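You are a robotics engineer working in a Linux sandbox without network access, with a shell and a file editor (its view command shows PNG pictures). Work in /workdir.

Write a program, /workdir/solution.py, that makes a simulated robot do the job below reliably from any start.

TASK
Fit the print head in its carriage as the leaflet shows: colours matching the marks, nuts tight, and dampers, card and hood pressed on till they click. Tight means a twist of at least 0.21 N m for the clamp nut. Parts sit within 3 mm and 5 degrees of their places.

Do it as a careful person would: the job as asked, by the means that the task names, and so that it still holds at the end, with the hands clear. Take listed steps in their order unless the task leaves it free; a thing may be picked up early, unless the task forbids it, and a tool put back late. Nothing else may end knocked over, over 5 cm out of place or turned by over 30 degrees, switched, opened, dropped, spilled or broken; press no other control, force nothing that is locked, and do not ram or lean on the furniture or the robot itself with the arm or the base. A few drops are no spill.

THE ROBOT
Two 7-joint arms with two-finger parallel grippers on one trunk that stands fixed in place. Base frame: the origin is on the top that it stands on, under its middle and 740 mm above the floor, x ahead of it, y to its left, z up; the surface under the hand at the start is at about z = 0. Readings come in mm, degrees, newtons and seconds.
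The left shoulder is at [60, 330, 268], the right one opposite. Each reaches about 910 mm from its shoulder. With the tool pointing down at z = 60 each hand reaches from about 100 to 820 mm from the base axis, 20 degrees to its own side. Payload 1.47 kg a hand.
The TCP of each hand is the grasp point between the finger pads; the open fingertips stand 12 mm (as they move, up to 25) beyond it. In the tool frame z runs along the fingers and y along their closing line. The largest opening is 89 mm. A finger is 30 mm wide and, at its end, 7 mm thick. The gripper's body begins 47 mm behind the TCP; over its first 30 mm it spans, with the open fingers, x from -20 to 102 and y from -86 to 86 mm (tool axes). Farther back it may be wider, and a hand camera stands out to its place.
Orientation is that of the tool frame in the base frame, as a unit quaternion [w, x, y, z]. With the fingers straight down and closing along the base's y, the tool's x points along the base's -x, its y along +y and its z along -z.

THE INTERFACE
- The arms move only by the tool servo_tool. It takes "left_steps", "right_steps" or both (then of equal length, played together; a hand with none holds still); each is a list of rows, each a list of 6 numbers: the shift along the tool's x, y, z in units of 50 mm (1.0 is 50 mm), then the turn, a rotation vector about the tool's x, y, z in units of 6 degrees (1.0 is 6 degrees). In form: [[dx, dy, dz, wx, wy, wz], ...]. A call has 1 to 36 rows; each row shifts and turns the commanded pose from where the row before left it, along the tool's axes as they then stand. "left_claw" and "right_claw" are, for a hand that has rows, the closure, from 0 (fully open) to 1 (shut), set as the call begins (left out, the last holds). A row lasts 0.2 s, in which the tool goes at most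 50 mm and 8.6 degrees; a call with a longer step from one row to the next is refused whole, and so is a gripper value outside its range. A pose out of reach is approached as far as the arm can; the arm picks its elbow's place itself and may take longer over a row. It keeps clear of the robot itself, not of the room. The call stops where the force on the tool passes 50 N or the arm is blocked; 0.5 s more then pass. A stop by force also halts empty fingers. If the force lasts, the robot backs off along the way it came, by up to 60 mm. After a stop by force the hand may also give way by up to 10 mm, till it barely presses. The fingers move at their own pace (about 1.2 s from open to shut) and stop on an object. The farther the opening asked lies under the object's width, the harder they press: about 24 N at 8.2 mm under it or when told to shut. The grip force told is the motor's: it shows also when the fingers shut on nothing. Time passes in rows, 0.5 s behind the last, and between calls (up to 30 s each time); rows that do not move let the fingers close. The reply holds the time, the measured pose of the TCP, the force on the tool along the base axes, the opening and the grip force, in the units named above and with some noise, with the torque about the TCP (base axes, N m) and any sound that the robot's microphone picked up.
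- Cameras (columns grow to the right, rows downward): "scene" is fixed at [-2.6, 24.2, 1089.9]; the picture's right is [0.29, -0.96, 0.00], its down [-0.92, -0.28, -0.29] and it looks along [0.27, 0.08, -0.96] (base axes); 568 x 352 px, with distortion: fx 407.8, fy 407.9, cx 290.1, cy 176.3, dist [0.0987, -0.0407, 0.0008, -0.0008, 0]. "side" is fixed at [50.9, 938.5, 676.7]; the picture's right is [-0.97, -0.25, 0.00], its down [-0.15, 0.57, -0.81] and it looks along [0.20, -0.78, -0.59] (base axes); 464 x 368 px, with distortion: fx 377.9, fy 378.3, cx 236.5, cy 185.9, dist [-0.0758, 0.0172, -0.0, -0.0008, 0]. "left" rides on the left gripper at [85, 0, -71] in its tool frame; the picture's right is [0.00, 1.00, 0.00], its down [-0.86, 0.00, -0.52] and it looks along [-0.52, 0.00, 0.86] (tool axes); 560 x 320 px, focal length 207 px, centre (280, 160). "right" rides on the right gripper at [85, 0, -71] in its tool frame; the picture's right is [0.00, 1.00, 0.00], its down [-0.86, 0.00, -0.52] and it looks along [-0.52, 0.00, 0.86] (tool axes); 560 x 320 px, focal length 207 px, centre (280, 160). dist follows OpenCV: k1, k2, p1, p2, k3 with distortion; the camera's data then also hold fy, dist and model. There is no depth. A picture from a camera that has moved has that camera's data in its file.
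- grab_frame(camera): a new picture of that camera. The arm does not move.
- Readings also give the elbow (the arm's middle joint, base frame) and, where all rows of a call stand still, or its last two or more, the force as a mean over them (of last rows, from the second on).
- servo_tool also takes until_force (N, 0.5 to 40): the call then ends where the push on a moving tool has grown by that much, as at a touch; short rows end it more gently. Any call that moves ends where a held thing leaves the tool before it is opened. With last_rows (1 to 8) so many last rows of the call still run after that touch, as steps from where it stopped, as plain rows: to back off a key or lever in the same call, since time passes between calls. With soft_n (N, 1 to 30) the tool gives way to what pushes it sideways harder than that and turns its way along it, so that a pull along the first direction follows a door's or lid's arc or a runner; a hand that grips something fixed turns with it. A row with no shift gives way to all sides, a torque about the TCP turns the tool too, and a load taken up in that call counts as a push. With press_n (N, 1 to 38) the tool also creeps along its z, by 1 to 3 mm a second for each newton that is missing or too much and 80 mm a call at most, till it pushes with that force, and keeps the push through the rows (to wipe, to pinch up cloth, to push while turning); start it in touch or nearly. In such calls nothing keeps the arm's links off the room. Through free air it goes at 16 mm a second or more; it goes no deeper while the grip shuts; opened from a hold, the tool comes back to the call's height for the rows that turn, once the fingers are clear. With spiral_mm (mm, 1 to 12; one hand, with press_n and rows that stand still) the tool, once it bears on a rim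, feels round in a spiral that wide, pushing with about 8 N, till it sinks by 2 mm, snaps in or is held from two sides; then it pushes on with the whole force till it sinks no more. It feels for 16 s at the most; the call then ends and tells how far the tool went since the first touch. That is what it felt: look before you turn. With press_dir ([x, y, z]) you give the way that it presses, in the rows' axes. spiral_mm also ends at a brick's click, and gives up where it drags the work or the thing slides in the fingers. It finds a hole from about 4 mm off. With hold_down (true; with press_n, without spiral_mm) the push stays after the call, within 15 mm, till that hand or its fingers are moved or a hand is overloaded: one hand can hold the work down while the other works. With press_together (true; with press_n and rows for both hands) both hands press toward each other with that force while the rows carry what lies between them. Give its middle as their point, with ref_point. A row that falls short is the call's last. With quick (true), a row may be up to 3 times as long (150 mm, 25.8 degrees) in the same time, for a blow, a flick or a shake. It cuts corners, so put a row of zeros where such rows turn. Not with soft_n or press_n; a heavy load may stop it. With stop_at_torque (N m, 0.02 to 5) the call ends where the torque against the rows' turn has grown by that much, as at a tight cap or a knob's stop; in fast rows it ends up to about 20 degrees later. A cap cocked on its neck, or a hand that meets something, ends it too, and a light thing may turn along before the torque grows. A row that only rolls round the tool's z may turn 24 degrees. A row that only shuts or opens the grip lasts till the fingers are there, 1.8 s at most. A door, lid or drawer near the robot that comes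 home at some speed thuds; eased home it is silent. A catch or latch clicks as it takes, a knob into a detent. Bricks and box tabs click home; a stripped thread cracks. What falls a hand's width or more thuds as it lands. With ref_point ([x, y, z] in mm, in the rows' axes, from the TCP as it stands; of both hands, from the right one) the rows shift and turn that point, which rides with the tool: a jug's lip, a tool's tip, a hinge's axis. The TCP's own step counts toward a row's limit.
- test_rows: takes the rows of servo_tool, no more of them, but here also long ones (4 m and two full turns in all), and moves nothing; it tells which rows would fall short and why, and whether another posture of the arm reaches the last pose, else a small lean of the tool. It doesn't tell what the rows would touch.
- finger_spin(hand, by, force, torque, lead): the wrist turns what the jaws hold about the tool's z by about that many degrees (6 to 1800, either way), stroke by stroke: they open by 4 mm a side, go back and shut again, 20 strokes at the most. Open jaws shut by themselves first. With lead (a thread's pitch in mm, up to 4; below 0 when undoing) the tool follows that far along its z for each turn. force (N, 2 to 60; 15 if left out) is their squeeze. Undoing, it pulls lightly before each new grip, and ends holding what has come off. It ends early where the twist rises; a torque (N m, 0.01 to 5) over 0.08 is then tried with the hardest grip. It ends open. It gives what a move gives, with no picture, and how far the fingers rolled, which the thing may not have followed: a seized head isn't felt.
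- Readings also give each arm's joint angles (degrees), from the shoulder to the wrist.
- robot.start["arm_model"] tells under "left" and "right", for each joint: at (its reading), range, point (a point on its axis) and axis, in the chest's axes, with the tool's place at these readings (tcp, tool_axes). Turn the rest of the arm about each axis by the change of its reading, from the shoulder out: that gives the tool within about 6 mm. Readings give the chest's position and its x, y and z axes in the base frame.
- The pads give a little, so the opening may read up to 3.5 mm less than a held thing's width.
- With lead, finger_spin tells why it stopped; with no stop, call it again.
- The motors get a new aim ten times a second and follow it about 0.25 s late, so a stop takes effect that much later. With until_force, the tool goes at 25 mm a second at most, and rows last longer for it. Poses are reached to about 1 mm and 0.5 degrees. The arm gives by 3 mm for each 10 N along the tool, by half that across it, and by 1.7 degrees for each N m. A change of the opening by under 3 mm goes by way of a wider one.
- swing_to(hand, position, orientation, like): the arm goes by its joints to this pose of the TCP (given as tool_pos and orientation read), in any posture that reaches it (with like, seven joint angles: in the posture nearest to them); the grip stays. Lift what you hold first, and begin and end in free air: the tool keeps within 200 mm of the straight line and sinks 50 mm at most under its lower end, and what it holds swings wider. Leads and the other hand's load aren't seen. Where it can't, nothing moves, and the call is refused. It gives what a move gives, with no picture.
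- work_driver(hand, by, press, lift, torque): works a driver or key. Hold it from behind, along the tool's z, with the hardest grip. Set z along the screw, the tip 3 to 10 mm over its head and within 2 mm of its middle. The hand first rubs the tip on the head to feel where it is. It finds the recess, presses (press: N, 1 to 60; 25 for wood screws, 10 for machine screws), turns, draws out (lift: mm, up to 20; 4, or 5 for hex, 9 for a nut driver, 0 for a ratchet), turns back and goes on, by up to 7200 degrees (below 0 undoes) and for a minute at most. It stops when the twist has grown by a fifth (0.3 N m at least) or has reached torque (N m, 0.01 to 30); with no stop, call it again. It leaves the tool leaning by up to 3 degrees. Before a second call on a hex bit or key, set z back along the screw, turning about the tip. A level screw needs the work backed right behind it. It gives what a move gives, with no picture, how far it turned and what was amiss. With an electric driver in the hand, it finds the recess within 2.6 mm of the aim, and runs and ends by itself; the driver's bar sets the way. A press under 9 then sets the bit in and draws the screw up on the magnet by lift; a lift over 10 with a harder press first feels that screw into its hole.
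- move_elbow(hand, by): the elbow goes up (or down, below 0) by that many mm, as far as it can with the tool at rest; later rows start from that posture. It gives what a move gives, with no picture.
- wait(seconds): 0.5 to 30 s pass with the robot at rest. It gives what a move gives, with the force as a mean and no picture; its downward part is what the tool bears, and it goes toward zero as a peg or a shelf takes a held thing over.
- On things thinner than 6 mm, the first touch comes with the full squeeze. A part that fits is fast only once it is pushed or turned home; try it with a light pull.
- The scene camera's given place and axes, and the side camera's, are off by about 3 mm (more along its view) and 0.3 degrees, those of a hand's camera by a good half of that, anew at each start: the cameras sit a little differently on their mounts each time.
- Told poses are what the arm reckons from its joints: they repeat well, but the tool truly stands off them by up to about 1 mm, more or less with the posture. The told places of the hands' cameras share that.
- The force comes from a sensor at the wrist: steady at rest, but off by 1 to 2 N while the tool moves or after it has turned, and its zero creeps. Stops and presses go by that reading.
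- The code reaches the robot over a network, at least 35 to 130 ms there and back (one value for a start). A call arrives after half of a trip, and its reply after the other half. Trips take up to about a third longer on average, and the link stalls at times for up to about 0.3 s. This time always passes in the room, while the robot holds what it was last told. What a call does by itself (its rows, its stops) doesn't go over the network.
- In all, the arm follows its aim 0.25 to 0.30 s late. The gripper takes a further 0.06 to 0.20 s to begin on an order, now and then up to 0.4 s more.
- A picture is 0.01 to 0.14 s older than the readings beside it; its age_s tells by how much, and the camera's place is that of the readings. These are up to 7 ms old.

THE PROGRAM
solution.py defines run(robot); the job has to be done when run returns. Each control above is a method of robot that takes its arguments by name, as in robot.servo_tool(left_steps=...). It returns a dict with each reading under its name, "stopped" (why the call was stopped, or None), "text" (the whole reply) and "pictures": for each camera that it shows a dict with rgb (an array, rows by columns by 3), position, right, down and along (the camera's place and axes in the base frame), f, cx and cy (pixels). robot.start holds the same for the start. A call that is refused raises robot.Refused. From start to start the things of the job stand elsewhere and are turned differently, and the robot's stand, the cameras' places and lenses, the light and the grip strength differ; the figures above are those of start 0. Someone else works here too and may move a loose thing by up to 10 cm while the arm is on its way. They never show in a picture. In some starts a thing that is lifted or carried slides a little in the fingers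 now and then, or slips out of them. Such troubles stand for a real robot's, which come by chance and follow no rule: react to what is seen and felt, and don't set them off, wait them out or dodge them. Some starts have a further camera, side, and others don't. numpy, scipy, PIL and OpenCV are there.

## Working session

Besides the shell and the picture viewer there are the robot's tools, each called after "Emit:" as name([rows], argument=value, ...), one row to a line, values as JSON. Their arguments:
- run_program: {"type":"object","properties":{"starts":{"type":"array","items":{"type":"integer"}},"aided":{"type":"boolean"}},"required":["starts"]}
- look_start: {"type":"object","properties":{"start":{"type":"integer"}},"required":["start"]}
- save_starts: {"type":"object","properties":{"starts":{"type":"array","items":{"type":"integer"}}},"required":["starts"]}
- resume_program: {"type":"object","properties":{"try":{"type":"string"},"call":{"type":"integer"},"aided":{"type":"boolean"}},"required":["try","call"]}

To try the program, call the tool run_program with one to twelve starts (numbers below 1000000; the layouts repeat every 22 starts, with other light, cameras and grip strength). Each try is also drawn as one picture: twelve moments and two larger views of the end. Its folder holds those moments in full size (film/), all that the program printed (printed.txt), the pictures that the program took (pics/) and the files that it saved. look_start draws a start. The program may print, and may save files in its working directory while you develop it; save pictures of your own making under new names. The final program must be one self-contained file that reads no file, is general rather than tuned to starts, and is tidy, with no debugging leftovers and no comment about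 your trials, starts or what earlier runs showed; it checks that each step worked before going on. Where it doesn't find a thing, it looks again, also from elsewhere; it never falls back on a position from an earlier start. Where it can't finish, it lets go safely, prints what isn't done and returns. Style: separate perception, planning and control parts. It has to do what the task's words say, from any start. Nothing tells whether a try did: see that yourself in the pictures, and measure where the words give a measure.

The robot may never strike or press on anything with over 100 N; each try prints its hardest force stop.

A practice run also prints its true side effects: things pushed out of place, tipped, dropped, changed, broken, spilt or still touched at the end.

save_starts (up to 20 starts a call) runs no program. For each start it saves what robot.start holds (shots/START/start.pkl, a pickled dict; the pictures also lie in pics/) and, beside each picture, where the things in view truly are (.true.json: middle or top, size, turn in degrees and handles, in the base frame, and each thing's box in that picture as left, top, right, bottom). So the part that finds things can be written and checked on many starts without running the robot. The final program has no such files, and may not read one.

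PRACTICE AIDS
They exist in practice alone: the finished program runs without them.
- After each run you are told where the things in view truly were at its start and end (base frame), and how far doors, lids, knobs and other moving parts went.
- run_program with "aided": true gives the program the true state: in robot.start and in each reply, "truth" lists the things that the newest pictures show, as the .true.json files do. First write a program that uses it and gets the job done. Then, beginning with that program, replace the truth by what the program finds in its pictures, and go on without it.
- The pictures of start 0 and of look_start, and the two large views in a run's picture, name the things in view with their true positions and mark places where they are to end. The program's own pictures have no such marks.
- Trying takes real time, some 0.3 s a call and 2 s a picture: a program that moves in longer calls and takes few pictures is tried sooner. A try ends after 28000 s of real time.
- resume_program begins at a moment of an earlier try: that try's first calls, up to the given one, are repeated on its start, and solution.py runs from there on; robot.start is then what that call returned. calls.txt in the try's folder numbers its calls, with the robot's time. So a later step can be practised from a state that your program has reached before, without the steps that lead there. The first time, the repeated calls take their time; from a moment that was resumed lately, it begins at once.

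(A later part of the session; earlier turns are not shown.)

Emit:
resume_program(try="010_start0", call=342, aided=true)

```text
start 0: the program ran to its end; ended at 1035 s after 107 calls; force stops 0; side effects: none; picture: runs/012_start0/film.png
truly, at the start (base frame, mm): print head middle [212.0, 418.0, 17.0], turned 77.0 degrees; clamp frame middle [463.0, 281.0, 7.0], turned -81.0 degrees; clamp nut middle [197.0, 96.0, 10.0], turned -7.0 degrees; clamp nut middle [454.0, -87.0, 10.0], turned 122.0 degrees; black damper middle [252.0, 146.0, 20.0], turned -139.0 degrees; cyan damper middle [498.0, -191.0, 20.0], turned -12.0 degrees; magenta damper middle [444.0, 65.0, 20.0], turned -96.0 degrees; yellow damper middle [147.0, 260.0, 20.0], turned -108.0 degrees; white damper middle [434.0, -251.0, 20.0], turned 48.0 degrees; driver card middle [470.0, -19.0, 23.0], turned 8.0 degrees; damper hood middle [389.0, 517.0, 19.0], turned 92.0 degrees; print head leaflet middle [642.0, 110.0, 133.0], turned -93.0 degrees; peg board middle [365.0, -55.0, 8.0], turned -90.0 degrees
truly, at the end (base frame, mm): print head middle [341.0, 220.0, 33.0], turned -90.0 degrees; clamp frame middle [340.0, 220.0, 47.0], turned -90.0 degrees; clamp nut middle [340.0, 305.0, 58.0], turned -14.0 degrees; clamp nut middle [340.0, 135.0, 58.0], turned 115.0 degrees; black damper middle [341.0, 264.0, 60.0], turned -90.0 degrees; cyan damper middle [341.0, 242.0, 60.0], turned 90.0 degrees; magenta damper middle [341.0, 220.0, 60.0], turned -90.0 degrees; yellow damper middle [341.0, 198.0, 60.0], turned -90.0 degrees; white damper middle [341.0, 176.0, 60.0], turned 90.0 degrees; driver card middle [470.0, -19.0, 23.0], turned 8.0 degrees; damper hood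 middle [389.0, 517.0, 19.0], turned 92.0 degrees; peg board middle [365.0, -55.0, 8.0], turned -90.0 degrees; print head leaflet middle [642.0, 110.0, 133.0], turned -93.0 degrees
[{'name': 'print head', 'centre': [340.0, 220.0, 33.0], 'size': [132.0, 44.0, 33.0], 'yaw': -90.0, 'tilt': 0, 'foot_top_z': [16.0, 49.0]}, {'name': 'clamp frame', 'centre': [340.0, 220.0, 47.0], 'size': [198.0, 56.0, 13.0], 'yaw': -90.0, 'tilt': 0, 'foot_top_z': [40.0, 53.0]}, {'name': 'clamp nut', 'centre': [340.0, 305.0, 58.0], 'size': [28.0, 28.0, 20.0], 'yaw': -15.0, 'tilt': 0, 'foot_top_z': [48.0, 68.0]}, {'name': 'clamp nut', 'centre': [340.0, 135.0, 58.0], 'size': [28.0, 28.0, 20.0], 'yaw': 93.0, 'tilt': 0, 'foot_top_z': [48.0, 68.0]}, {'name': 'black damper', 'centre': [340.0, 264.0, 60.0], 'size': [14.0, 30.0, 40.0], 'yaw': -90.0, 'tilt': 0, 'foot_top_z': [40.0, 80.0]}, {'name': 'cyan damper', 'centre': [340.0, 242.0, 60.0], 'size': [14.0, 30.0, 40.0], 'yaw': 90.0, 'tilt': 0, 'foot_top_z': [40.0, 80.0]}, {'name': 'magenta damper', 'centre': [340.0, 220.0, 60.0], 'size': [14.0, 3
black 0 0; cyan 0 0; magenta 0 0; yellow 1 0; white 0 0; black 0 0; cyan 0 0; magenta 0 0; yellow 0 0; white 0 0; 
 [([340.0, 305.0, 58.0], -15.0), ([340.0, 135.0, 58.0], 93.0)]
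1 0.21 True -0.2 0.01 -0.02 [-15.0, 93.0]
-1 0.15 True 0.4 -0.08 0.06 [-15.0, 93.0]
-1 0.2 True 0.5 -0.08 0.12 [-14.0, 93.0]
-1 0.25 True 0.9 0.04 -0.05 [-14.0, 93.0]
-1 0.3 True 0.5 -0.03 0.05 [-14.0, 93.0]

 [([340.0, 305.0, 58.0], -14.0), ([340.0, 135.0, 58.0], 93.0)]
1 0.21 True -10.3 -0.05 -0.11 [-14.0, 93.0]
-1 0.15 True 0.2 -0.01 0.01 [-14.0, 93.0]
-1 0.2 True 0.7 0.13 0.21 [-14.0, 94.0]
-1 0.25 True 0.4 0.02 0.07 [-14.0, 94.0]
-1 0.3 False 21.4 0.02 -0.1 [-14.0, 115.0]
mishaps 0 real 207 cpu 6
```

```bash
cd /workdir && ls . src dev runs | head -150 && wc -l src/* && cat src/50_job.py
```

```text
.:
__pycache__
dev
pics
runs
shots
solution.py
src
start0
v

dev:
aimerr.py
base0.py
collect.py
e1.py
e2.py
e3.py
e3v.py
e4.py
e5.py
ed.py
fake.py
fitshape.py
lay.py
lib.py
meas.py
mk.sh
mont.py
pics.py
quick.py
refusals.py
replay.py
t1.py
t2.py
t3.py
trace.py
x_keepout.py
x_press.py

runs:
003_start0
004_start0
005_start16
006_start0
006_start1
006_start11
006_start13
006_start15
006_start16
006_start17
006_start2
006_start4
006_start6
006_start7
006_start8
007_start21
007_start3
008_start1
008_start16
008_start21
008_start3
009_start3
010_start0
010_start1
010_start10
010_start12
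010_start18
010_start2
010_start20
010_start3
010_start4
010_start5
010_start7
010_start9
011_start14
012_start0

src:
00_head.py
10_shape.py
12_things.py
14_robot.py
20_view.py
22_search.py
24_examine.py
26_scene.py
30_space.py
32_plan.py
40_control.py
42_hand.py
50_job.py
   110 src/00_head.py
   174 src/10_shape.py
    97 src/12_things.py
   118 src/14_robot.py
   280 src/20_view.py
   183 src/22_search.py
   179 src/24_examine.py
    62 src/26_scene.py
   159 src/30_space.py
   262 src/32_plan.py
   176 src/40_control.py
   201 src/42_hand.py
   106 src/50_job.py
  2107 total


# ======================================================================================
# The job
# ======================================================================================

ATTEMPTS = 10


class Job:
    """Finds the things and has them fitted one after the other."""

    def __init__(self, robot):
        rig, self.scene = Rig(robot), Scene()
        self.eyes, self.planner = Eyes(rig, self.scene), Planner(self.scene, rig.arms)
        self.pilot = Pilot(rig, self.planner)

    def look(self, place, distance, count, arms=None, radius=25):
        """Views of a place from so many sides, by the first arm that can take them."""
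        views, places = [], [place, *(middle_of(body) for name, body in self.scene.things.items() if name == "carriage")]
        for arm in arms or self.pilot.arms_for(place):
            self.pilot.make_way(self.planner.other(arm), places)
            self.pilot.busy = arm
            for posture in self.planner.looks(arm, place, distance, count - len(views), radius):
                with contextlib.suppress(Mishap):
                    self.pilot.travel(arm, posture)
                    if arm.opening < WIDEST - 5:
                        arm.open_to(WIDEST)
                    views.append(self.eyes.view(arm.name))
            if len(views) == count:
                break
        return views

    def survey(self):
        """Finds the workplace, calibrates the cameras on the carriage, and finds the parts."""
        views = self.eyes.overview()
        if not self.eyes.find_workplace(views):
            raise Mishap("the carriage is not to be seen")
        middle = middle_of(self.scene.things["carriage"])
        for arm in self.pilot.arms_for(middle)[::-1]:
            close = self.look(middle, 250, 4, [arm], 60)
            if close:
                self.eyes.calibrate(close)
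            self.pilot.make_way(arm, [middle])
            views += close + [self.eyes.view("scene")]
        for camera in self.eyes.fixed_cameras:
            self.eyes.calibrate([view for view in views if view.camera == camera])
        self.eyes.find_surroundings(views)
        self.eyes.find_missing(views)

    def search(self, name):
        """Looks for a thing that is not known: round its last place, then all over the bench."""
        last = self.scene.last_places.get(name, place_of(self.scene.carriage)) * (1, 1, 0)
        grid = self.scene.bench_grid(230, 260).reshape(-1, 3)
        for place in [last, *sorted(grid, key=lambda place: norm(place - last))]:
            self.eyes.find_missing(self.look(place, 300, 2, radius=60) + [self.eyes.view("scene")])
            if name in self.scene.things:
                return
        self.eyes.phantoms.clear()
        raise Mishap(f"the {name} is not to be found")

    def locate(self, name):
        """Takes a close look at a thing, wherever it now is."""
        for _ in range(5):
            if name not in self.scene.things:
                self.search(name)
            place = middle_of(self.scene.things[name])
            if self.eyes.review(name, self.look(place, 200, 2)):
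                return
            self.eyes.phantoms.append((kind_of(name), place))
        raise Mishap(f"the {name} is not where it seemed")

    def advance(self, name):
        """Brings a part one move nearer to being fitted."""
        self.locate(name)
        plan = self.planner.next_move(name, self.pilot.busy)
        if plan is None:
            raise Mishap(f"there is no way to take the {name}")
        Carry(plan, self.pilot, self.eyes).run()

    def fit(self, name):
        for _ in range(ATTEMPTS):
            try:
                self.advance(name)
            except Mishap as mishap:
                print(f"Trying again: {mishap}.")
            if name in self.scene.fitted:
                return
        raise Mishap(f"the {name} could not be fitted")

    def withdraw(self):
        if self.pilot.busy and "carriage" in self.scene.things:
            with contextlib.suppress(Mishap):
                self.pilot.make_way(self.pilot.busy, [place_of(self.scene.carriage)])


def run(robot):
    job = Job(robot)
    try:
        job.survey()
        for name in SEATS:
            job.fit(name)
        print("All parts are fitted.")
    except Mishap as mishap:
        print(f"Stopped: {mishap}. Not fitted: {', '.join(name for name in SEATS if name not in job.scene.fitted)}.")
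    job.withdraw()
```

```bash
cd /workdir && cat src/42_hand.py src/40_control.py
```

```text
NUT_TORQUE, THREAD_PITCH = 0.3, 1.0
CLICK_FORCES = (12, 20, 30)
GIVE = 0.8  # The arm gives by less than so many mm for each newton.


def press_on(name, pilot):
    """Presses a part that is in its seat with the shut fingertips, so that its catch takes again."""
    way = pilot.planner.pressing(name, pilot.busy)
    if way is None:
        raise Mishap(f"there is no way to press the {name}")
    (arm, parking, _, _), visit = way
    pilot.take_turn(arm, parking)
    pilot.travel(arm, visit.posture)
    if arm.opening > 1:
        arm.open_to(0)
    arm.glide(shift(z=-8) @ visit.tool, step=3)
    on_top = abs(place_of(arm.tool - visit.tool)[2]) < 7
    if on_top:
        arm.glide(shift(z=-GIVE * CLICK_FORCES[0]) @ arm.aim, CLICK_FORCES[0], 1.5)
    arm.glide(visit.above, BUMP)
    if not on_top:
        raise Mishap(f"the {name} is not felt in its seat")


class Carry:
    """Carries out one plan: takes a part, and fits it or sets it down. `held` is its pose in the tool frame."""

    def __init__(self, plan, pilot, eyes):
        self.plan, self.arm, self.name = plan, plan.arm, plan.name
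        self.pilot, self.eyes, self.scene = pilot, eyes, eyes.scene
        self.shape, self.origin = self.scene.things[self.name]
        self.held, self.clicks_before = None, self.arm.rig.clicks

    def run(self):
        """Whatever happens, the hand ends empty and clear."""
        try:
            self.take()
            if self.scene.on_seat(self.name):
                self.finish()
            elif self.scene.misfit(self.name, self.plan.target)[0] < 1:
                self.bring(self.plan.put)
                self.insert()
                self.finish()
            else:
                self.bring(self.plan.put)
                self.set_down(self.plan.target, self.plan.put)
        except Mishap:
            self.put_back()
            raise

    @property
    def body(self):
        return Body(self.shape, self.arm.tool @ self.held)

    @property
    def height(self):
        """How far the held part is above its seat."""
        return self.scene.misfit(self.name, self.body.pose)[1]

    def holding(self):
        return abs(self.arm.opening - self.plan.grasp.width) < 4

    def move(self, tool, force=TOUCH, step=5.0):
        """Glides with the part in hand, and gives the reply."""
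        reply = self.arm.glide(tool, force, step)
        if not self.holding():
            raise Mishap(f"the {self.name} has left the fingers")
        return reply

    def take(self):
        arm, pick = self.arm, self.plan.pick
        self.pilot.take_turn(arm, self.plan.parking)
        arm.open_to(pick.opening)
        self.pilot.travel(arm, pick.posture)
        body = self.eyes.follow(self.name, self.eyes.view(arm.name))
        try:
            if body is None:
                raise Mishap(f"the {self.name} is not where it was")
            self.close_on(shift(*place_of(body.pose) - place_of(self.origin)) @ pick.tool)
        except Mishap:
            self.pilot.planner.failures.append((arm, pick.tool))
            arm.open_to(pick.opening)
            arm.glide(pick.above, BUMP)
            raise
        held = inverse(arm.tool) @ body.pose
        middle = apply(held, self.shape.middle)
        self.held = shift(y=-middle[1]) @ about(middle, turn_onto(held[:3, :3] @ self.plan.grasp.pose[:3, 1], Y)) @ held
        view = self.eyes.view(arm.name)
        self.held = inverse(arm.tool) @ self.eyes.just_gripped(self.name, view, self.body, arm.tool).pose

    def close_on(self, tool):
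        if not self.arm.reaches(tool):
            raise Mishap(f"the {self.name} is out of reach that way")
        self.arm.glide(tool)
        if norm(place_of(self.arm.tool) - place_of(tool)) > 3:
            raise Mishap(f"the fingers met something on the way to the {self.name}")
        self.arm.open_to(0)
        if not self.holding():
            raise Mishap(f"the fingers missed the {self.name}")

    def bring(self, visit, lift=LIFT):
        if self.move(shift(z=lift) @ self.arm.aim, BUMP)["stopped"]:
            raise Mishap(f"the {self.name} does not come free")
        self.pilot.travel(self.arm, visit.posture, self.name, Body(self.shape, self.held))

    def look(self):
        """A view from the hand; takes note if the part has slid in the fingers."""
        view = self.eyes.view(self.arm.name)
        if not self.holding():
            raise Mishap(f"the {self.name} has left the fingers")
        body = self.eyes.slid(self.name, view, self.body, self.arm.tool)
        if body:
            self.held = inverse(self.arm.tool) @ body.pose
        return view

    def let_go(self, opening):
        self.scene.things[self.name], self.held = self.body, None
        self.arm.open_to(opening)
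        self.arm.glide(self.arm.aim @ shift(z=-60), BUMP)

    def set_down(self, target, visit):
        self.look()
        tool = target @ inverse(self.held)
        if not self.move(shift(z=12) @ tool)["stopped"]:
            self.move(shift(z=-8) @ tool, step=2)
        self.let_go(visit.opening)

    def put_back(self):
        """Gets rid of a held part: where it came from, or else on whatever is under it."""
        if self.held is None:
            return
        try:
            if self.holding():
                self.bring(self.plan.pick, np.clip(place_of(self.plan.put.above - self.arm.tool)[2], 1, LIFT))
                self.set_down(self.origin, self.plan.pick)
        except Mishap:
            if self.holding():
                self.arm.glide(shift(z=-lowest_of(self.body) - 5) @ self.arm.aim)
                self.let_go(self.plan.put.opening)
        if self.held is not None:
            self.scene.lose(self.name, middle_of(self.body))
            self.arm.glide(shift(z=40) @ self.arm.aim, BUMP)

    def line_up(self, height):
        """Looks at the part and the carriage, goes to this height over the seat, and gives the tool's pose for the seat."""
        view = self.look()
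        error = self.held @ self.plan.grasp.pose
        if norm(turn_of(error)) > 6 or kind_of(self.name) == "nut" and max(norm(self.held[:2, 3]), tilt_of(error)) > 2.5:
            raise Mishap(f"the {self.name} is crooked in the fingers")
        carriage = self.eyes.carriage_in(view, self.name, self.body)
        seated = carriage @ inverse(self.scene.carriage) @ self.plan.target @ inverse(self.held)
        if self.move(shift(z=height) @ seated)["stopped"]:
            raise Mishap(f"something is in the way of the {self.name}")
        return seated

    def insert(self):
        """Lowers the part onto its seat; where it lands on a rim or pin, feels for the way in."""
        _, entry, catch = SEATS[self.name]
        self.line_up(entry + 10)
        for _ in range(3):
            seated = self.line_up(entry + 4)
            self.move(shift(z=-6) @ seated, step=2)
            if catch < self.height < entry + 3:
                self.arm.feel_round(4)
                self.move(shift(z=-self.height - 6) @ self.arm.aim, step=2)
            if self.height < catch:
                return
            self.move(shift(z=entry + 10 - self.height) @ self.arm.aim, BUMP)
        raise Mishap(f"the {self.name} does not go in")

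    def tighten(self):
        """Screws the nut down till the wrist feels the full twist; tells whether that was at the thread's end."""
        for _ in range(5):
            if "rose to the torque" in self.arm.spin(by=1800, force=20, torque=NUT_TORQUE, lead=THREAD_PITCH)["text"]:
                return self.height < 4
        return False

    def click_home(self):
        """Presses ever harder till the part has clicked; if no click is heard, tries it with a light pull."""
        for force in CLICK_FORCES:
            self.move(shift(z=-self.height - GIVE * force) @ self.arm.aim, force, 1.5)
            if self.arm.rig.clicks > self.clicks_before:
                return True
        return bool(self.move(shift(z=5) @ self.arm.aim, 2.5, 0.5)["stopped"])

    def finish(self):
        """Makes the part fast in its seat, lets go, and sees that it is there."""
        kind, scene = kind_of(self.name), self.scene
        only_laid_in = kind in ("head", "frame")
        fast = only_laid_in or (self.tighten() if kind == "nut" else self.click_home())
        self.let_go(self.plan.put.opening)
        if not fast:
            raise Mishap(f"the {self.name} is not fast")
        scene.things[self.name] = Body(self.shape, self.plan.target)
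        seen = self.eyes.follow(self.name, self.eyes.view(self.arm.name))
        if only_laid_in and (seen is None or scene.misfit(self.name, seen.pose)[0] > 3):
            raise Mishap(f"the {self.name} is not seen in its seat")
        scene.things[self.name] = seen if only_laid_in else scene.things[self.name]
        scene.fitted.add(self.name)


# ======================================================================================
# Control
# ======================================================================================

TOUCH, BUMP = 5.0, 15.0


class Mishap(Exception):
    """Something did not go as planned; the step may be tried again."""


class Rig:
    """The link to the robot, with its newest readings. A catch clicks as it takes, and pops as it lets go."""

    def __init__(self, robot):
        self.robot, self.readings, self.cameras = robot, dict(robot.start), list(robot.start["pictures"])
        self.arms = [Arm(self, name) for name in ("left", "right")]
        self.clicks = self.pops = 0

    def call(self, control, **arguments):
        try:
            reply = getattr(self.robot, control)(**arguments)
        except self.robot.Refused as refusal:
            raise Mishap(f"{control} was refused: {refusal}") from None
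        self.readings.update(reply)
        heard = str(reply.get("heard"))
        self.clicks += "click" in heard or "snap" in heard
        self.pops += "pop" in heard
        return reply

    def picture(self, camera):
        """A new picture. A hand's camera is placed by its tool, once that has come to rest."""
        place = {}
        for arm in self.arms:
            if arm.name == camera:
                self.call("wait", seconds=0.5)
                place["position"] = apply(arm.tool, CAMERA_PLACE)
        return {**self.call("grab_frame", camera=camera)["pictures"][camera], **place}

    def bodies(self):
        return [*POLE, *(body for arm in self.arms for body in arm.linkage.bodies(arm.posture, arm.opening))]


class Arm:
    """One arm's readings and plain moves. `aim` is the tool pose that it was last sent to."""

    def __init__(self, rig, name):
        self.rig, self.name = rig, name
        self.linkage = Linkage(rig.readings["arm_model"][name], rig.readings["chest position"])
        self.aim = self.tool

    def reading(self, what):
        return np.array(self.rig.readings[f"{self.name}_{what}"], float)

    @property
    def tool(self):
        pose = shift(*self.reading("tool_pos"))
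        pose[:3, :3] = Rotation.from_quat(np.roll(self.reading("orientation"), -1)).as_matrix()
        return pose

    @property
    def posture(self):
        return self.reading("joint angles")

    @property
    def opening(self):
        return float(np.clip(self.reading("opening"), 0, WIDEST))

    def _rows_to(self, target, step):
        way, rotation = place_of(target) - place_of(self.aim), turn_of(inverse(self.aim) @ target)
        count = min(36, max(1, math.ceil(norm(way) / step), math.ceil(norm(rotation) / 3)))
        poses = [shift(*way * k / count) @ self.aim @ turn(rotation * k / count) for k in range(count + 1)]
        changes = [inverse(before) @ after for before, after in itertools.pairwise(poses)]
        return {f"{self.name}_steps": [np.r_[place_of(change) / 50, turn_of(change) / 6].tolist() for change in changes]}

    def _still_row(self):
        return {f"{self.name}_steps": [[0.0] * 6]}

    def reaches(self, target):
        return "fall short" not in self.rig.call("test_rows", **self._rows_to(target, 20))["text"]

    def glide(self, target, force=TOUCH, step=5.0):
        """Goes straight to a tool pose, by so many mm a row, or till it meets this force."""
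        reply = self.rig.call("servo_tool", **self._rows_to(target, step), until_force=force)
        way, rest = unit(place_of(target) - place_of(self.aim) + 1e-9), place_of(target) - place_of(self.tool)
        if not reply["stopped"] and norm(rest) < 5:
            self.aim = target
        elif "row's line" in reply["text"] and norm(turn_of(inverse(self.aim) @ target)) < 0.5:
            self.aim = shift(*-way * (way @ rest)) @ target
        else:
            self.aim = self.tool
        return reply

    def feel_round(self, radius):
        """Presses lightly straight down and feels round in a spiral for the way in."""
        self.rig.call("servo_tool", **self._still_row(), press_n=8, spiral_mm=radius, press_dir=(-self.aim[2, :3]).tolist())
        self.aim = self.tool

    def open_to(self, opening):
        closure = float(np.clip(1 - opening / WIDEST, 0, 1))
        self.rig.call("servo_tool", **self._still_row(), **{f"{self.name}_claw": closure})

    def swing(self, posture, halvings=3):
        """Goes by the joints to a posture, in parts where the tool would stray far from the straight line."""
        start, target = self.posture, self.linkage.tool(posture)
        stray = place_of(self.linkage.tool((start + posture) / 2)) - (place_of(self.tool) + place_of(target)) / 2
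        if not halvings or norm(stray) < 120 and stray[2] > -30:
            try:
                reply = self.rig.call(
                    "swing_to", hand=self.name, position=place_of(target).tolist(), like=posture.tolist(),
                    orientation=np.roll(Rotation.from_matrix(target[:3, :3]).as_quat(), 1).tolist())
            except Mishap:
                if not halvings:
                    raise
            else:
                self.aim = self.tool if reply["stopped"] else target
                if reply["stopped"]:
                    raise Mishap(f"a swing was stopped: {reply['stopped']}")
                return
        self.swing((start + posture) / 2, halvings - 1)
        self.swing(posture, halvings - 1)

    def spin(self, **arguments):
        reply = self.rig.call("finger_spin", hand=self.name, **arguments)
        self.aim = self.tool
        return reply


class Pilot:
    """Takes the arms about. One works at a time, while the other keeps out of its way."""

    def __init__(self, rig, planner):
        self.arms, self.planner, self.busy = rig.arms, planner, None

    def travel(self, arm, posture, name=None, load=None):
        """Goes to a posture, with the named part as a load whose pose is in the tool frame."""
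        space = self.planner.space(arm, name)
        try:
            if not any(self._follow(arm, space.route(arm.posture, posture, arm.opening, load)) for _ in range(3)):
                raise Mishap("the arm does not keep to its way")
        except Mishap:
            self.planner.failures.append((arm, arm.linkage.tool(posture)))
            raise

    @staticmethod
    def _follow(arm, way):
        """Swings from posture to posture as long as the arm puts its elbow and wrist there; tells whether it did."""
        if way is None:
            raise Mishap("there is no free way")
        for stop in way:
            arm.swing(stop)
            if np.abs(np.subtract(arm.linkage.frames(stop), arm.linkage.frames(arm.posture))).max() > 40:
                return False
        return True

    def park(self, arm, posture):
        if effort(posture, arm.posture) > 0.05:
            self.travel(arm, posture)

    def take_turn(self, arm, parking):
        """This arm is to work next, with the other parked in this posture."""
        self.park(self.planner.other(arm), parking)
        self.busy = arm

    def make_way(self, arm, places):
        self.park(arm, self.planner.parkings(arm, places)[0])

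    def arms_for(self, place):
        """The arms, the one that is handier for this place first."""
        def awkwardness(arm):
            reach = norm((place - arm.linkage.shoulder)[:2])
            return max(230 - reach, (reach - 520) / 2, 0) + (0 if arm is self.busy else 25)

        return sorted(self.arms, key=awkwardness)
```

```bash
cd /workdir && cat src/32_plan.py src/26_scene.py src/12_things.py
```

```text
Grasp = namedtuple("Grasp", "pose width cost")
Visit = namedtuple("Visit", "tool opening above posture cost")
Setup = namedtuple("Setup", "arm parking space cost")
Taker = namedtuple("Taker", "setup grasps visit")
Plan = namedtuple("Plan", "cost name arm parking grasp pick put target")

LIFT = 56.0
FAIR_COST, WORST_COST = 18, 40
ASIDES = (0, 5, -5, 14, -14, 32, -32, 50, -50)

# The faces by which each kind of part may be held: the axis to close along, and the box between the faces.
HOLDS = {
    "head": [(1, (-66, -22, 0), (66, 22, 24))],
    "frame": [(1, (-66, -28, 0), (66, 28, 7.5)), (1, (74, -14, 0), (99, 14, 7.5)), (1, (-99, -14, 0), (-74, 14, 7.5))],
    "nut": [(1, (-6, -14, 4), (6, 14, 20))], "hood": [(1, (-60, -24.5, 0), (60, 24.5, 38))],
    "card": [(1, (-25, -6, 26), (25, 6, 46)), (0, (-25, -6, 0), (25, 6, 46))],
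    **{ink: [(axis, (-7, -15, 0), (7, 15, 36)) for axis in (1, 0)] for ink in INKS},
}


@functools.lru_cache(maxsize=None)
def grasps_of(kind):
    """Tool poses in the part's frame, from all round, with a cost for how poorly they hold."""
    grasps = []
    for (axis, low, high), side, pitch in itertools.product(HOLDS[kind], (-1, 1), range(0, 360, 15)):
        size, closing = np.subtract(high, low), side * np.eye(3)[axis]
        frame = shift(*np.add(low, high) / 2)
        frame[:3, :3] = np.column_stack([np.cross(closing, -Z), closing, -Z]) @ turn(Y * pitch)[:3, :3]
        ticks = [[0] if k == axis else (np.arange(24) / 24 - 23 / 48) * size[k] for k in range(3)]
        across, _, along = (np.array(list(itertools.product(*ticks))) @ frame[:3, :3]).T
        half = np.abs(frame[:3, :3].T) @ size / 2
        for depth, aside in itertools.product(np.arange(min(2 * half[2] - 1.2, 28), 5, -3), ASIDES):
            under_pad = (np.abs(across - aside) < 15) & (along < depth - half[2])
            area = under_pad.mean() * size.prod() / size[axis]
            centred = kind == "nut" and pitch == 0 or frame[0, 3] != 0
            if area > 90 and abs(aside) < (1 if centred else half[0]):
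                pose = frame @ shift(aside, 0, depth - half[2] - fingertip(size[axis]))
                grasps.append(Grasp(pose, size[axis], 600 / area + abs(aside + frame[0, 3]) / 12))
    return grasps


def lean_of(tools):
    return np.degrees(np.arccos(np.clip(-tools[..., 2, 2], -1, 1)))


def clear_of_bench(tools, widths):
    x, y, z, height = tools[:, 2].T
    return (lean_of(tools) < 63) & (height + z * fingertip(widths) - 15 * np.abs(x) - (widths / 2 + 11) * np.abs(y) > 1)


def lane(start, end, width, beyond):
    """The room over a strip of the bench from one place to somewhat beyond another."""
    way = (end - start)[:2]
    strip = Shape([block(norm(way) + beyond, width, 0, 750, "any", x=(norm(way) + beyond) / 2)])
    return Boxes([Body(strip, flat_pose(*start[:2], heading_of(way)))])


class Planner:
    """Chooses arms, grasps and postures from what is known of the scene."""

    def __init__(self, scene, arms):
        self.scene, self.arms = scene, arms
        self.failures = []

    def other(self, arm):
        return next(each for each in self.arms if each is not arm)

    def _tall_things(self):
        return [*POLE, *filter(None, [self.scene.things.get("leaflet")])]

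    def space(self, arm, without=None, other_posture=None):
        other = self.other(arm)
        standing = other.linkage.bodies(other.posture if other_posture is None else other_posture, other.opening)
        things = [POLE[0], *self.scene.bodies(without, "leaflet")]
        return Space(arm.linkage, things, [*self._tall_things(), *standing], self.scene.wall)

    def parkings(self, arm, places):
        """A few postures that keep this arm out of the other's way to these places, the best first."""
        foot = self.other(arm).linkage.shoulder
        lanes = [lane(foot, place, 260, 130) for place in [*places, np.mean(places, axis=0)]]
        space, heading = self.space(arm), heading_of(places[-1] - arm.linkage.shoulder)
        postures = [arm.linkage.drawn_up(each, fold, arm.posture[6]) for each in range(-160, 161, 20) for fold in FOLDS[1:3]]

        def worth(posture):
            body = Boxes(arm.linkage.bodies(posture, arm.opening)[2:])
            gaps = [body.gap(lane, 160) for lane in lanes]
            cramped = np.maximum(TRAVEL_GAPS - space.gaps(posture, arm.opening), 0).sum()
            trouble = effort(posture, arm.posture) + self._doubt(arm, arm.linkage.tool(posture))
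            return (np.mean(gaps) + min(gaps)) / 2 - 12 * trouble - 50 * cramped

        def open_to(posture):
            start = arm.linkage.drawn_up(heading, posture[[1, 3]], posture[6])
            return space.passable(start, posture, arm.opening, None, np.minimum(space.gaps(start, arm.opening), 0) - 3)

        postures.sort(key=worth, reverse=True)
        chosen = []
        for posture in postures[:16]:
            if len(chosen) < 3 and all(abs(posture[0] - each[0]) > 35 for each in chosen) and open_to(posture):
                chosen.append(posture)
        return chosen or postures[:1]

    def looks(self, arm, point, distance, count, radius=25):
        """Postures from which the arm's camera sees a point from different sides."""
        space, options, chosen = self.space(arm), [], []
        leans = [(0, 0, 0), (0, 20, 0), (0, -25, 0), (25, 0, 0), (-25, 0, 0)]
        for yaw, lean, stretch in itertools.product(range(0, 360, 30), leans, (1, 1.3, 1.7)):
            tool = shift(*point) @ turn(Z * yaw) @ DOWN @ turn(lean) @ shift(*-CAMERA_PLACE - CAMERA_AIM * distance * stretch)
            postures, costs = arm.linkage.postures(tool)
            if len(costs) and costs[0] < 3:
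                options.append((costs[0] + norm(lean) / 7 + 9 * stretch + self._doubt(arm, tool), postures[0], tool))
        posture = arm.posture
        while options and len(chosen) < count:
            options.sort(key=lambda option: -option[0] - effort(option[1], posture))
            _, candidate, tool = options.pop()
            eye = apply(tool, CAMERA_PLACE)
            if (space.gaps(candidate, WIDEST) >= TRAVEL_GAPS + 4).all() and space.in_sight(eye, point, radius):
                chosen.append(candidate)
                posture = candidate
                options = [o for o in options if angle_between(apply(o[2], CAMERA_PLACE) - point, eye - point) > 38]
        return chosen

    def _doubt(self, arm, tool):
        """A cost for tool poses like those that have failed."""
        return sum(6.0 for failed_arm, pose in self.failures if failed_arm is arm
                   and norm(place_of(pose) - place_of(tool)) < 25 and norm(turn_of(inverse(pose) @ tool)) < 12)

    def _visit(self, arm, space, tool, width, way_out, spares):
        """How the hand gets to this tool pose and opens there by one of the spares, or None."""
        gaps = [min(space.hand_gap(tool, width + spare), spare / 2) for spare in spares]
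        gap, opening = min(max(gaps), space.hand_gap(tool, width)), width + spares[int(np.argmax(gaps))]
        above = shift(*way_out) @ tool
        if gap < -1.5 or min(space.hand_gap(shift(*way_out / 2) @ tool, opening), space.hand_gap(above, opening) - 8) < -1.5:
            return None
        posture, cost = space.posture_for(tool, opening)
        over = None if posture is None else space.posture_for(above, opening, posture)[0]
        if over is None or effort(over, posture) > 0.8:
            return None
        return Visit(tool, opening, above, over, cost + max(5 - gap, 0) ** 2 / 4 + self._doubt(arm, tool))

    def _setups(self, name, busy):
        """Each arm with the room that it has once the other has made way; a change of arms costs more."""
        places, setups = [middle_of(self.scene.things[each]) for each in (name, "carriage")], []
        for arm in self.arms:
            for rank, parking in enumerate(self.parkings(self.other(arm), places)):
                setups.append(Setup(arm, parking, self.space(arm, name, parking), 1.5 * rank + 3 * (arm is not busy)))
        return sorted(setups, key=lambda setup: setup.cost)

    def _takers(self, name, pose, setups):
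        """For each setup in reach: the grasps of a part at this pose, the best first, and their visits on demand."""
        turns = symmetries_of(name)[:6] if kind_of(name) == "nut" else [np.eye(4)]
        grasps = [grasp._replace(pose=each @ grasp.pose) for each in turns for grasp in grasps_of(kind_of(name))]
        poses, widths, costs = (np.array(column) for column in zip(*grasps))
        costs = np.where(clear_of_bench(pose @ poses, widths), costs + lean_of(pose @ poses) / 15, np.inf)
        order = np.argsort(costs)[:np.isfinite(costs).sum()]

        @functools.cache
        def pick(arm, space, index):
            tool = pose @ poses[order[index]]
            return self._visit(arm, space, tool, widths[order[index]], -60 * tool[:3, 2], (16, 8))

        return [Taker(setup, Grasp(poses[order], widths[order], costs[order]), functools.partial(pick, setup.arm, setup.space))
                for setup in setups if norm(place_of(pose) - setup.arm.linkage.shoulder) < 950]

    def _best_plan(self, name, takers, targets, seating, bound):
        """The cheapest way to take a part to one of these poses; for seating, the tool points straight down there."""
        best = None
        for ((arm, parking, space, toll), grasps, visit), target in itertools.product(takers, targets):
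            tools = target @ grasps.pose
            costs = toll + grasps.cost + lean_of(tools) / 15
            costs[~clear_of_bench(tools, grasps.width) | seating & (lean_of(tools) > 2)] = np.inf
            for index in np.argsort(costs):
                if costs[index] >= bound:
                    break
                pick, grasp = visit(index), Grasp(*(column[index] for column in grasps))
                if pick and costs[index] + pick.cost < bound:
                    put = self._visit(arm, space, tools[index], grasp.width, Z * LIFT, (12, 7))
                    cost = put and costs[index] + pick.cost + put.cost + 0.3 * effort(pick.posture, put.posture)
                    if put and seating and kind_of(name) == "nut":
                        cost += max(abs(put.posture[6]) - 80, 0) / 15
                    if put and cost < bound:
                        best, bound = Plan(cost, name, arm, parking, grasp, pick, put, target), cost
        return best

    def _fitting(self, name, takers):
        """A plan that takes a part straight to its seat, or None."""
        targets = [self.scene.seat(name) @ symmetry for symmetry in symmetries_of(name)]
        return self._best_plan(name, takers, targets, True, WORST_COST)

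    def pressing(self, name, busy):
        """The setup and the visit by which the shut fingertips come down on a fitted part's top, or None."""
        shape, pose = self.scene.things[name]
        top = pose @ shift(z=shape.high[2] + fingertip(0))
        for setup in self._setups(name, busy):
            visits = [self._visit(setup.arm, setup.space, top @ turn(Z * yaw) @ DOWN, 0, Z * 25, (0,))
                      for yaw in range(0, 360, 90)]
            if any(visits):
                return setup, min(filter(None, visits), key=lambda each: each.cost + effort(each.posture, setup.arm.posture) / 5)
        return None

    def _clearings(self, name, arm):
        """Free places on the bench that this arm has an open way to, the best first."""
        body, foot = self.scene.things[name], arm.linkage.shoulder * (1, 1, 0)
        low = Boxes([*self.scene.bodies(name), *POLE])
        tall = Boxes([*self._tall_things(), self.scene.wall, Body(ARM_FOOT, shift(*self.other(arm).linkage.shoulder))])
        radius = norm(body.shape.high - body.shape.low) / 2
        disc, options, places = Shape([rod(2 * radius, 0, 120, "any")]), [], []
        for place in self.scene.bench_grid(radius + 90, 30).reshape(-1, 3):
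            gap = 260 < norm(place - foot) < 640 and Boxes([Body(disc, shift(*place))]).gap(low, 60)
            if gap > 8:
                openness = gap / 20 + lane(foot, place, 0, 0).gap(tall, 200) / 50
                options.append((norm(place - middle_of(body)) / 400 + abs(norm(place - foot) - 450) / 80 - openness, place))
        for _, place in sorted(options, key=lambda option: option[0]):
            if all(norm(place - chosen) > 70 for chosen in places):
                places.append(place)
        return places[:4]

    def _settings(self, name, takers, lies):
        """Plans that set a part down in the open in one of these ways, at the better places first."""
        clearings = {arm: self._clearings(name, arm) for arm in self.arms}
        while any(clearings.values()):
            plans = []
            for arm in filter(clearings.get, self.arms):
                place, own = clearings[arm].pop(0), [taker for taker in takers if taker.setup.arm is arm]
                inward, found = (arm.linkage.shoulder - place) * (1, 1, 0), []
                for lie, yaw in itertools.product(lies, range(0, 360, 45)):
                    target = flat_pose(*place[:2], yaw) @ resting(SHAPES[kind_of(name)], lie)
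                    if not any(lie) or angle_between(target[:3, 2], inward) < 35:
                        bound = min([plan.cost + 1.5 for plan in found], default=WORST_COST)
                        found += filter(None, [self._best_plan(name, own, [target], False, bound)])
                plans += sorted(found, key=lambda plan: plan.cost)[:3]
            yield from sorted(plans, key=lambda plan: plan.cost)

    def _standing(self, name, setups, takers):
        """A plan that sets a part down upright where it can be fitted from, or None."""
        return next((plan for plan in self._settings(name, takers, UPRIGHT)
                     if self._fitting(name, self._takers(name, plan.target, setups))), None)

    def _laying(self, name, setups, takers):
        """A plan that lays a part on its side where it can be stood up from, or None."""
        return next((plan for plan in self._settings(name, takers, ON_SIDE + ON_OTHER_SIDE + ON_END + ON_OTHER_END)
                     if self._standing(name, setups, self._takers(name, plan.target, setups))), None)

    def next_move(self, name, busy):
        """The plan that brings a part nearest to its seat, or None.

        That is to the seat itself; else upright into the open; else onto its side with its top toward the arm;
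        else a neighbour out of its way.
        """
        for each in [name, *self.scene.neighbours(name, 45)]:
            pose, setups = self.scene.things[each].pose, self._setups(each, busy)
            takers = self._takers(each, pose, setups)
            direct = each == name and self._fitting(each, takers)
            if direct and (direct.cost < FAIR_COST or self.scene.on_seat(name)):
                return direct
            plans = [direct, self._standing(each, setups, takers)]
            if not any(plans) and tilt_of(pose) > 30:
                plans = [self._laying(each, setups, takers)]
            if any(plans):
                return min(filter(None, plans), key=lambda plan: plan.cost)
        return None


class Scene:
    """What is known of the things on the bench."""

    def __init__(self):
        self.things, self.last_places, self.fitted, self.bench = {}, {}, set(), None

    def lose(self, name, place):
        """Forgets a thing that was last known to be here."""
        del self.things[name]
        self.last_places[name] = place

    def bodies(self, *without):
        return [body for name, body in self.things.items() if name not in without]

    @property
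    def carriage(self):
        return self.things["carriage"].pose

    def seat(self, name):
        return self.carriage @ SEATS[name].pose

    @property
    def wall(self):
        """Everything behind the leaflet counts as wall."""
        if "leaflet" not in self.things:
            return Body(WALL, shift(z=-2000))
        foot = apply(inverse(self.carriage), place_of(self.things["leaflet"].pose))
        return Body(WALL, self.carriage @ shift(y=foot[1] + 205))

    def loose(self):
        return [name for name in self.things if name in SEATS and name not in self.fitted]

    def neighbours(self, name, reach):
        """The loose parts within this gap of a thing, the nearest first."""
        around = Boxes([self.things[name]])
        gaps = {each: around.gap(Boxes([self.things[each]]), reach) for each in self.loose() if each != name}
        return sorted((each for each in gaps if gaps[each] < reach), key=gaps.get)

    def misfit(self, name, pose):
        """How far a part at this pose is beside its seat, above it, and turned from it."""
        offset = inverse(self.seat(name)) @ pose
        turned = min(norm(turn_of(offset @ symmetry)) for symmetry in symmetries_of(name))
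        return norm(offset[:2, 3]), offset[2, 3], tilt_of(offset) if kind_of(name) == "nut" else turned

    def on_seat(self, name):
        """Whether a part has found its seat, though it may not be home yet."""
        beside, above, turned = self.misfit(name, self.things[name].pose)
        return beside < 2.5 and above < SEATS[name].catch + 1 and turned < 6

    def bench_grid(self, margin, cell):
        xs, ys = (np.add(limits, (margin, -margin)) for limits in self.bench)
        return grid_of(self.carriage, xs, ys, 0, cell)

    def ground(self, places):
        """These places, raised onto whatever stands there."""
        eye, flat = Z * 1e5, places.reshape(-1, 3)
        depths = [shape.cast(apply(inverse(pose), eye), unit(flat - eye) @ pose[:3, :3])[0]
                  for shape, pose in self.bodies("leaflet", *self.loose())]
        heights = np.maximum(np.linalg.norm(flat - eye, axis=1) - np.min(depths, axis=0), 0)
        return places + heights.reshape(*places.shape[:-1], 1) * Z

INKS = ("black", "cyan", "magenta", "yellow", "white")
INK_X = {ink: 22.0 * (index - 2) for index, ink in enumerate(INKS)}
STUD_X = 85.0


def damper_shape(ink):
    return Shape([block(13.5, 29.5, 0, 35, ink), rod(7.5, 35, 39.7, "brass"), block(13.9, 17, 14, 31, "label", axis=0)])


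# Every thing has its origin under its middle, on the surface that it stands on.
SHAPES = {
    "carriage": Shape([
        block(248, 128, 0, 3.5, "steel", y=15), block(208, 115, 3.5, 16, "dark", y=15.7),
        *ring((143.5, 55.3), (135.6, 47.8), 16, 25, "dark"),
        *[solid for side in (-1, 1) for solid in (
            rod(22, 16, 40, "dark", x=side * STUD_X), rod(6, 40, 55, "steel", x=side * STUD_X),
            rod(3.6, 16, 23, "brass", x=side * 14, y=58))],
        block(54.4, 18.4, 16, 16.1, "cream", y=58),
        *[block(16, 10, 16, 16.1, ink, x=INK_X[ink], y=-35) for ink in INKS[1:]]]),
    "head": Shape([
        block(132, 44, 0, 24, "grey"),
        *[block(13.5, 28, 24, 24.1, ink, x=INK_X[ink]) for ink in INKS],
        *[rod(4.4, 24, 33, "steel", x=INK_X[ink]) for ink in INKS],
        *[block(3, 28, 24, 28, "grey", x=x) for x in (-33, -11, 11, 33)]]),
    "frame": Shape([
        *ring((132, 56), (108, 36), 0, 7.5, "red"), *ring((113.5, 41.5), (108, 36), 7.5, 12.7, "red"),
        *[block(33, 28, 0, 7.5, "red", x=side * 82.5) for side in (-1, 1)],
        *[rod(7, -0.1, 7.6, "dark", x=side * STUD_X) for side in (-1, 1)]]),
    "nut": Shape([rod(27, 8.5, 19.3, "orange"), rod(17, 0, 8.5, "brass")]),
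    **{ink: damper_shape(ink) for ink in INKS},
    "card": Shape([
        block(49.4, 13.5, 0, 10.5, "green"), block(49.4, 2.4, 10.5, 29.7, "green"),
        block(49.4, 11.5, 29.7, 45.5, "green"), *[block(9, 4, 17, 26.5, "black", x=x) for x in (-15, 0, 15)]]),
    "hood": Shape([*ring((121.5, 49.5), (115.2, 43.2), 0, 7.8, "black"), block(121.3, 49.3, 7.8, 37.7, "glass")]),
    "peg board": Shape([block(220, 56, 0, 8, "slate"), *[rod(3.6, 8, 16, "slate", x=42 * k) for k in range(-2, 3)]]),
    "leaflet": Shape([
        *[block(10, 240, -1, 0, "paper", x=x, y=120) for x in (-204, -67, 67, 204)],
        *[block(420, 9, -1, 0, "paper", y=y) for y in (5, 292)],
        *[block(60, 22, -1, 0, "print", x=x, y=y) for x in (-134, 0, 134) for y in (38, 120, 210)]]),
}
LEAFLET_LEAN = 62.0
LEAFLET_STAND = Shape([block(430, 305, -120, 2, "any", y=149)])
WALL = Shape([block(4000, 400, 0, 1500, "any", y=200)])

# The ways in which a thing may lie, as turns from upright.
UPRIGHT, UPSIDE_DOWN = [(0, 0, 0)], [(180, 0, 0)]
ON_SIDE, ON_OTHER_SIDE, ON_END, ON_OTHER_END = [(90, 0, 0)], [(-90, 0, 0)], [(0, 90, 0)], [(0, -90, 0)]

Kind = namedtuple("Kind", "paints width lies")
KINDS = {
    "carriage": Kind(["dark"], 150, UPRIGHT),
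    "peg board": Kind(["slate"], 130, UPRIGHT),
    "frame": Kind(["red"], 130, UPRIGHT + UPSIDE_DOWN),
    "head": Kind(["grey", "cyan", "magenta", "yellow"], 80, UPRIGHT + ON_SIDE + ON_OTHER_SIDE),
    "hood": Kind(["glass", "black"], 80, UPRIGHT + ON_SIDE + UPSIDE_DOWN),
    "card": Kind(["green"], 40, UPRIGHT + ON_SIDE + ON_END + UPSIDE_DOWN),
    "nut": Kind(["orange"], 28, UPRIGHT + UPSIDE_DOWN + ON_SIDE + [(37.5, 0, 0)]),
    **{ink: Kind([ink], 28, UPRIGHT + ON_SIDE + ON_END) for ink in (*INKS[1:4], "black", "white")},
}

# Where each part goes in the carriage, in the leaflet's order; how far above that it first meets its rim or pin;
# and how far above that it may still stand when it has gone in but is not yet pressed or turned home.
Seat = namedtuple("Seat", "pose entry catch")
SEATS = {
    "head": Seat(shift(z=16), 9, 2), "frame": Seat(shift(z=40), 15, 2),
    "nut 1": Seat(shift(-STUD_X, 0, 48), 7, 9), "nut 2": Seat(shift(STUD_X, 0, 48), 7, 9),
    **{ink: Seat(shift(INK_X[ink], 0, 40), 9, 5.5) for ink in INKS},
    "card": Seat(shift(0, 58, 16), 7, 4.5), "hood": Seat(shift(z=48), 5, 3.5),
}


def kind_of(name):
    return name.rstrip(" 12")


def symmetries_of(name):
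    """The turns that leave a part as it is."""
    return [turn(Z * yaw) for yaw in range(0, 360, {"head": 360, "nut": 30}.get(kind_of(name), 180))]


def resting(shape, lie):
    """The pose of a shape that lies on the bench in this way, with its middle over the origin."""
    pose = turn(lie)
    return shift(*-apply(pose, shape.middle)[:2], -apply(pose, shape.points)[:, 2].min()) @ pose


def middle_of(body):
    return apply(body.pose, body.shape.middle)


def lowest_of(body):
    return apply(body.pose, body.shape.points)[:, 2].min()


def tilt_of(pose):
    return angle_between(pose[:3, 2], Z)
```

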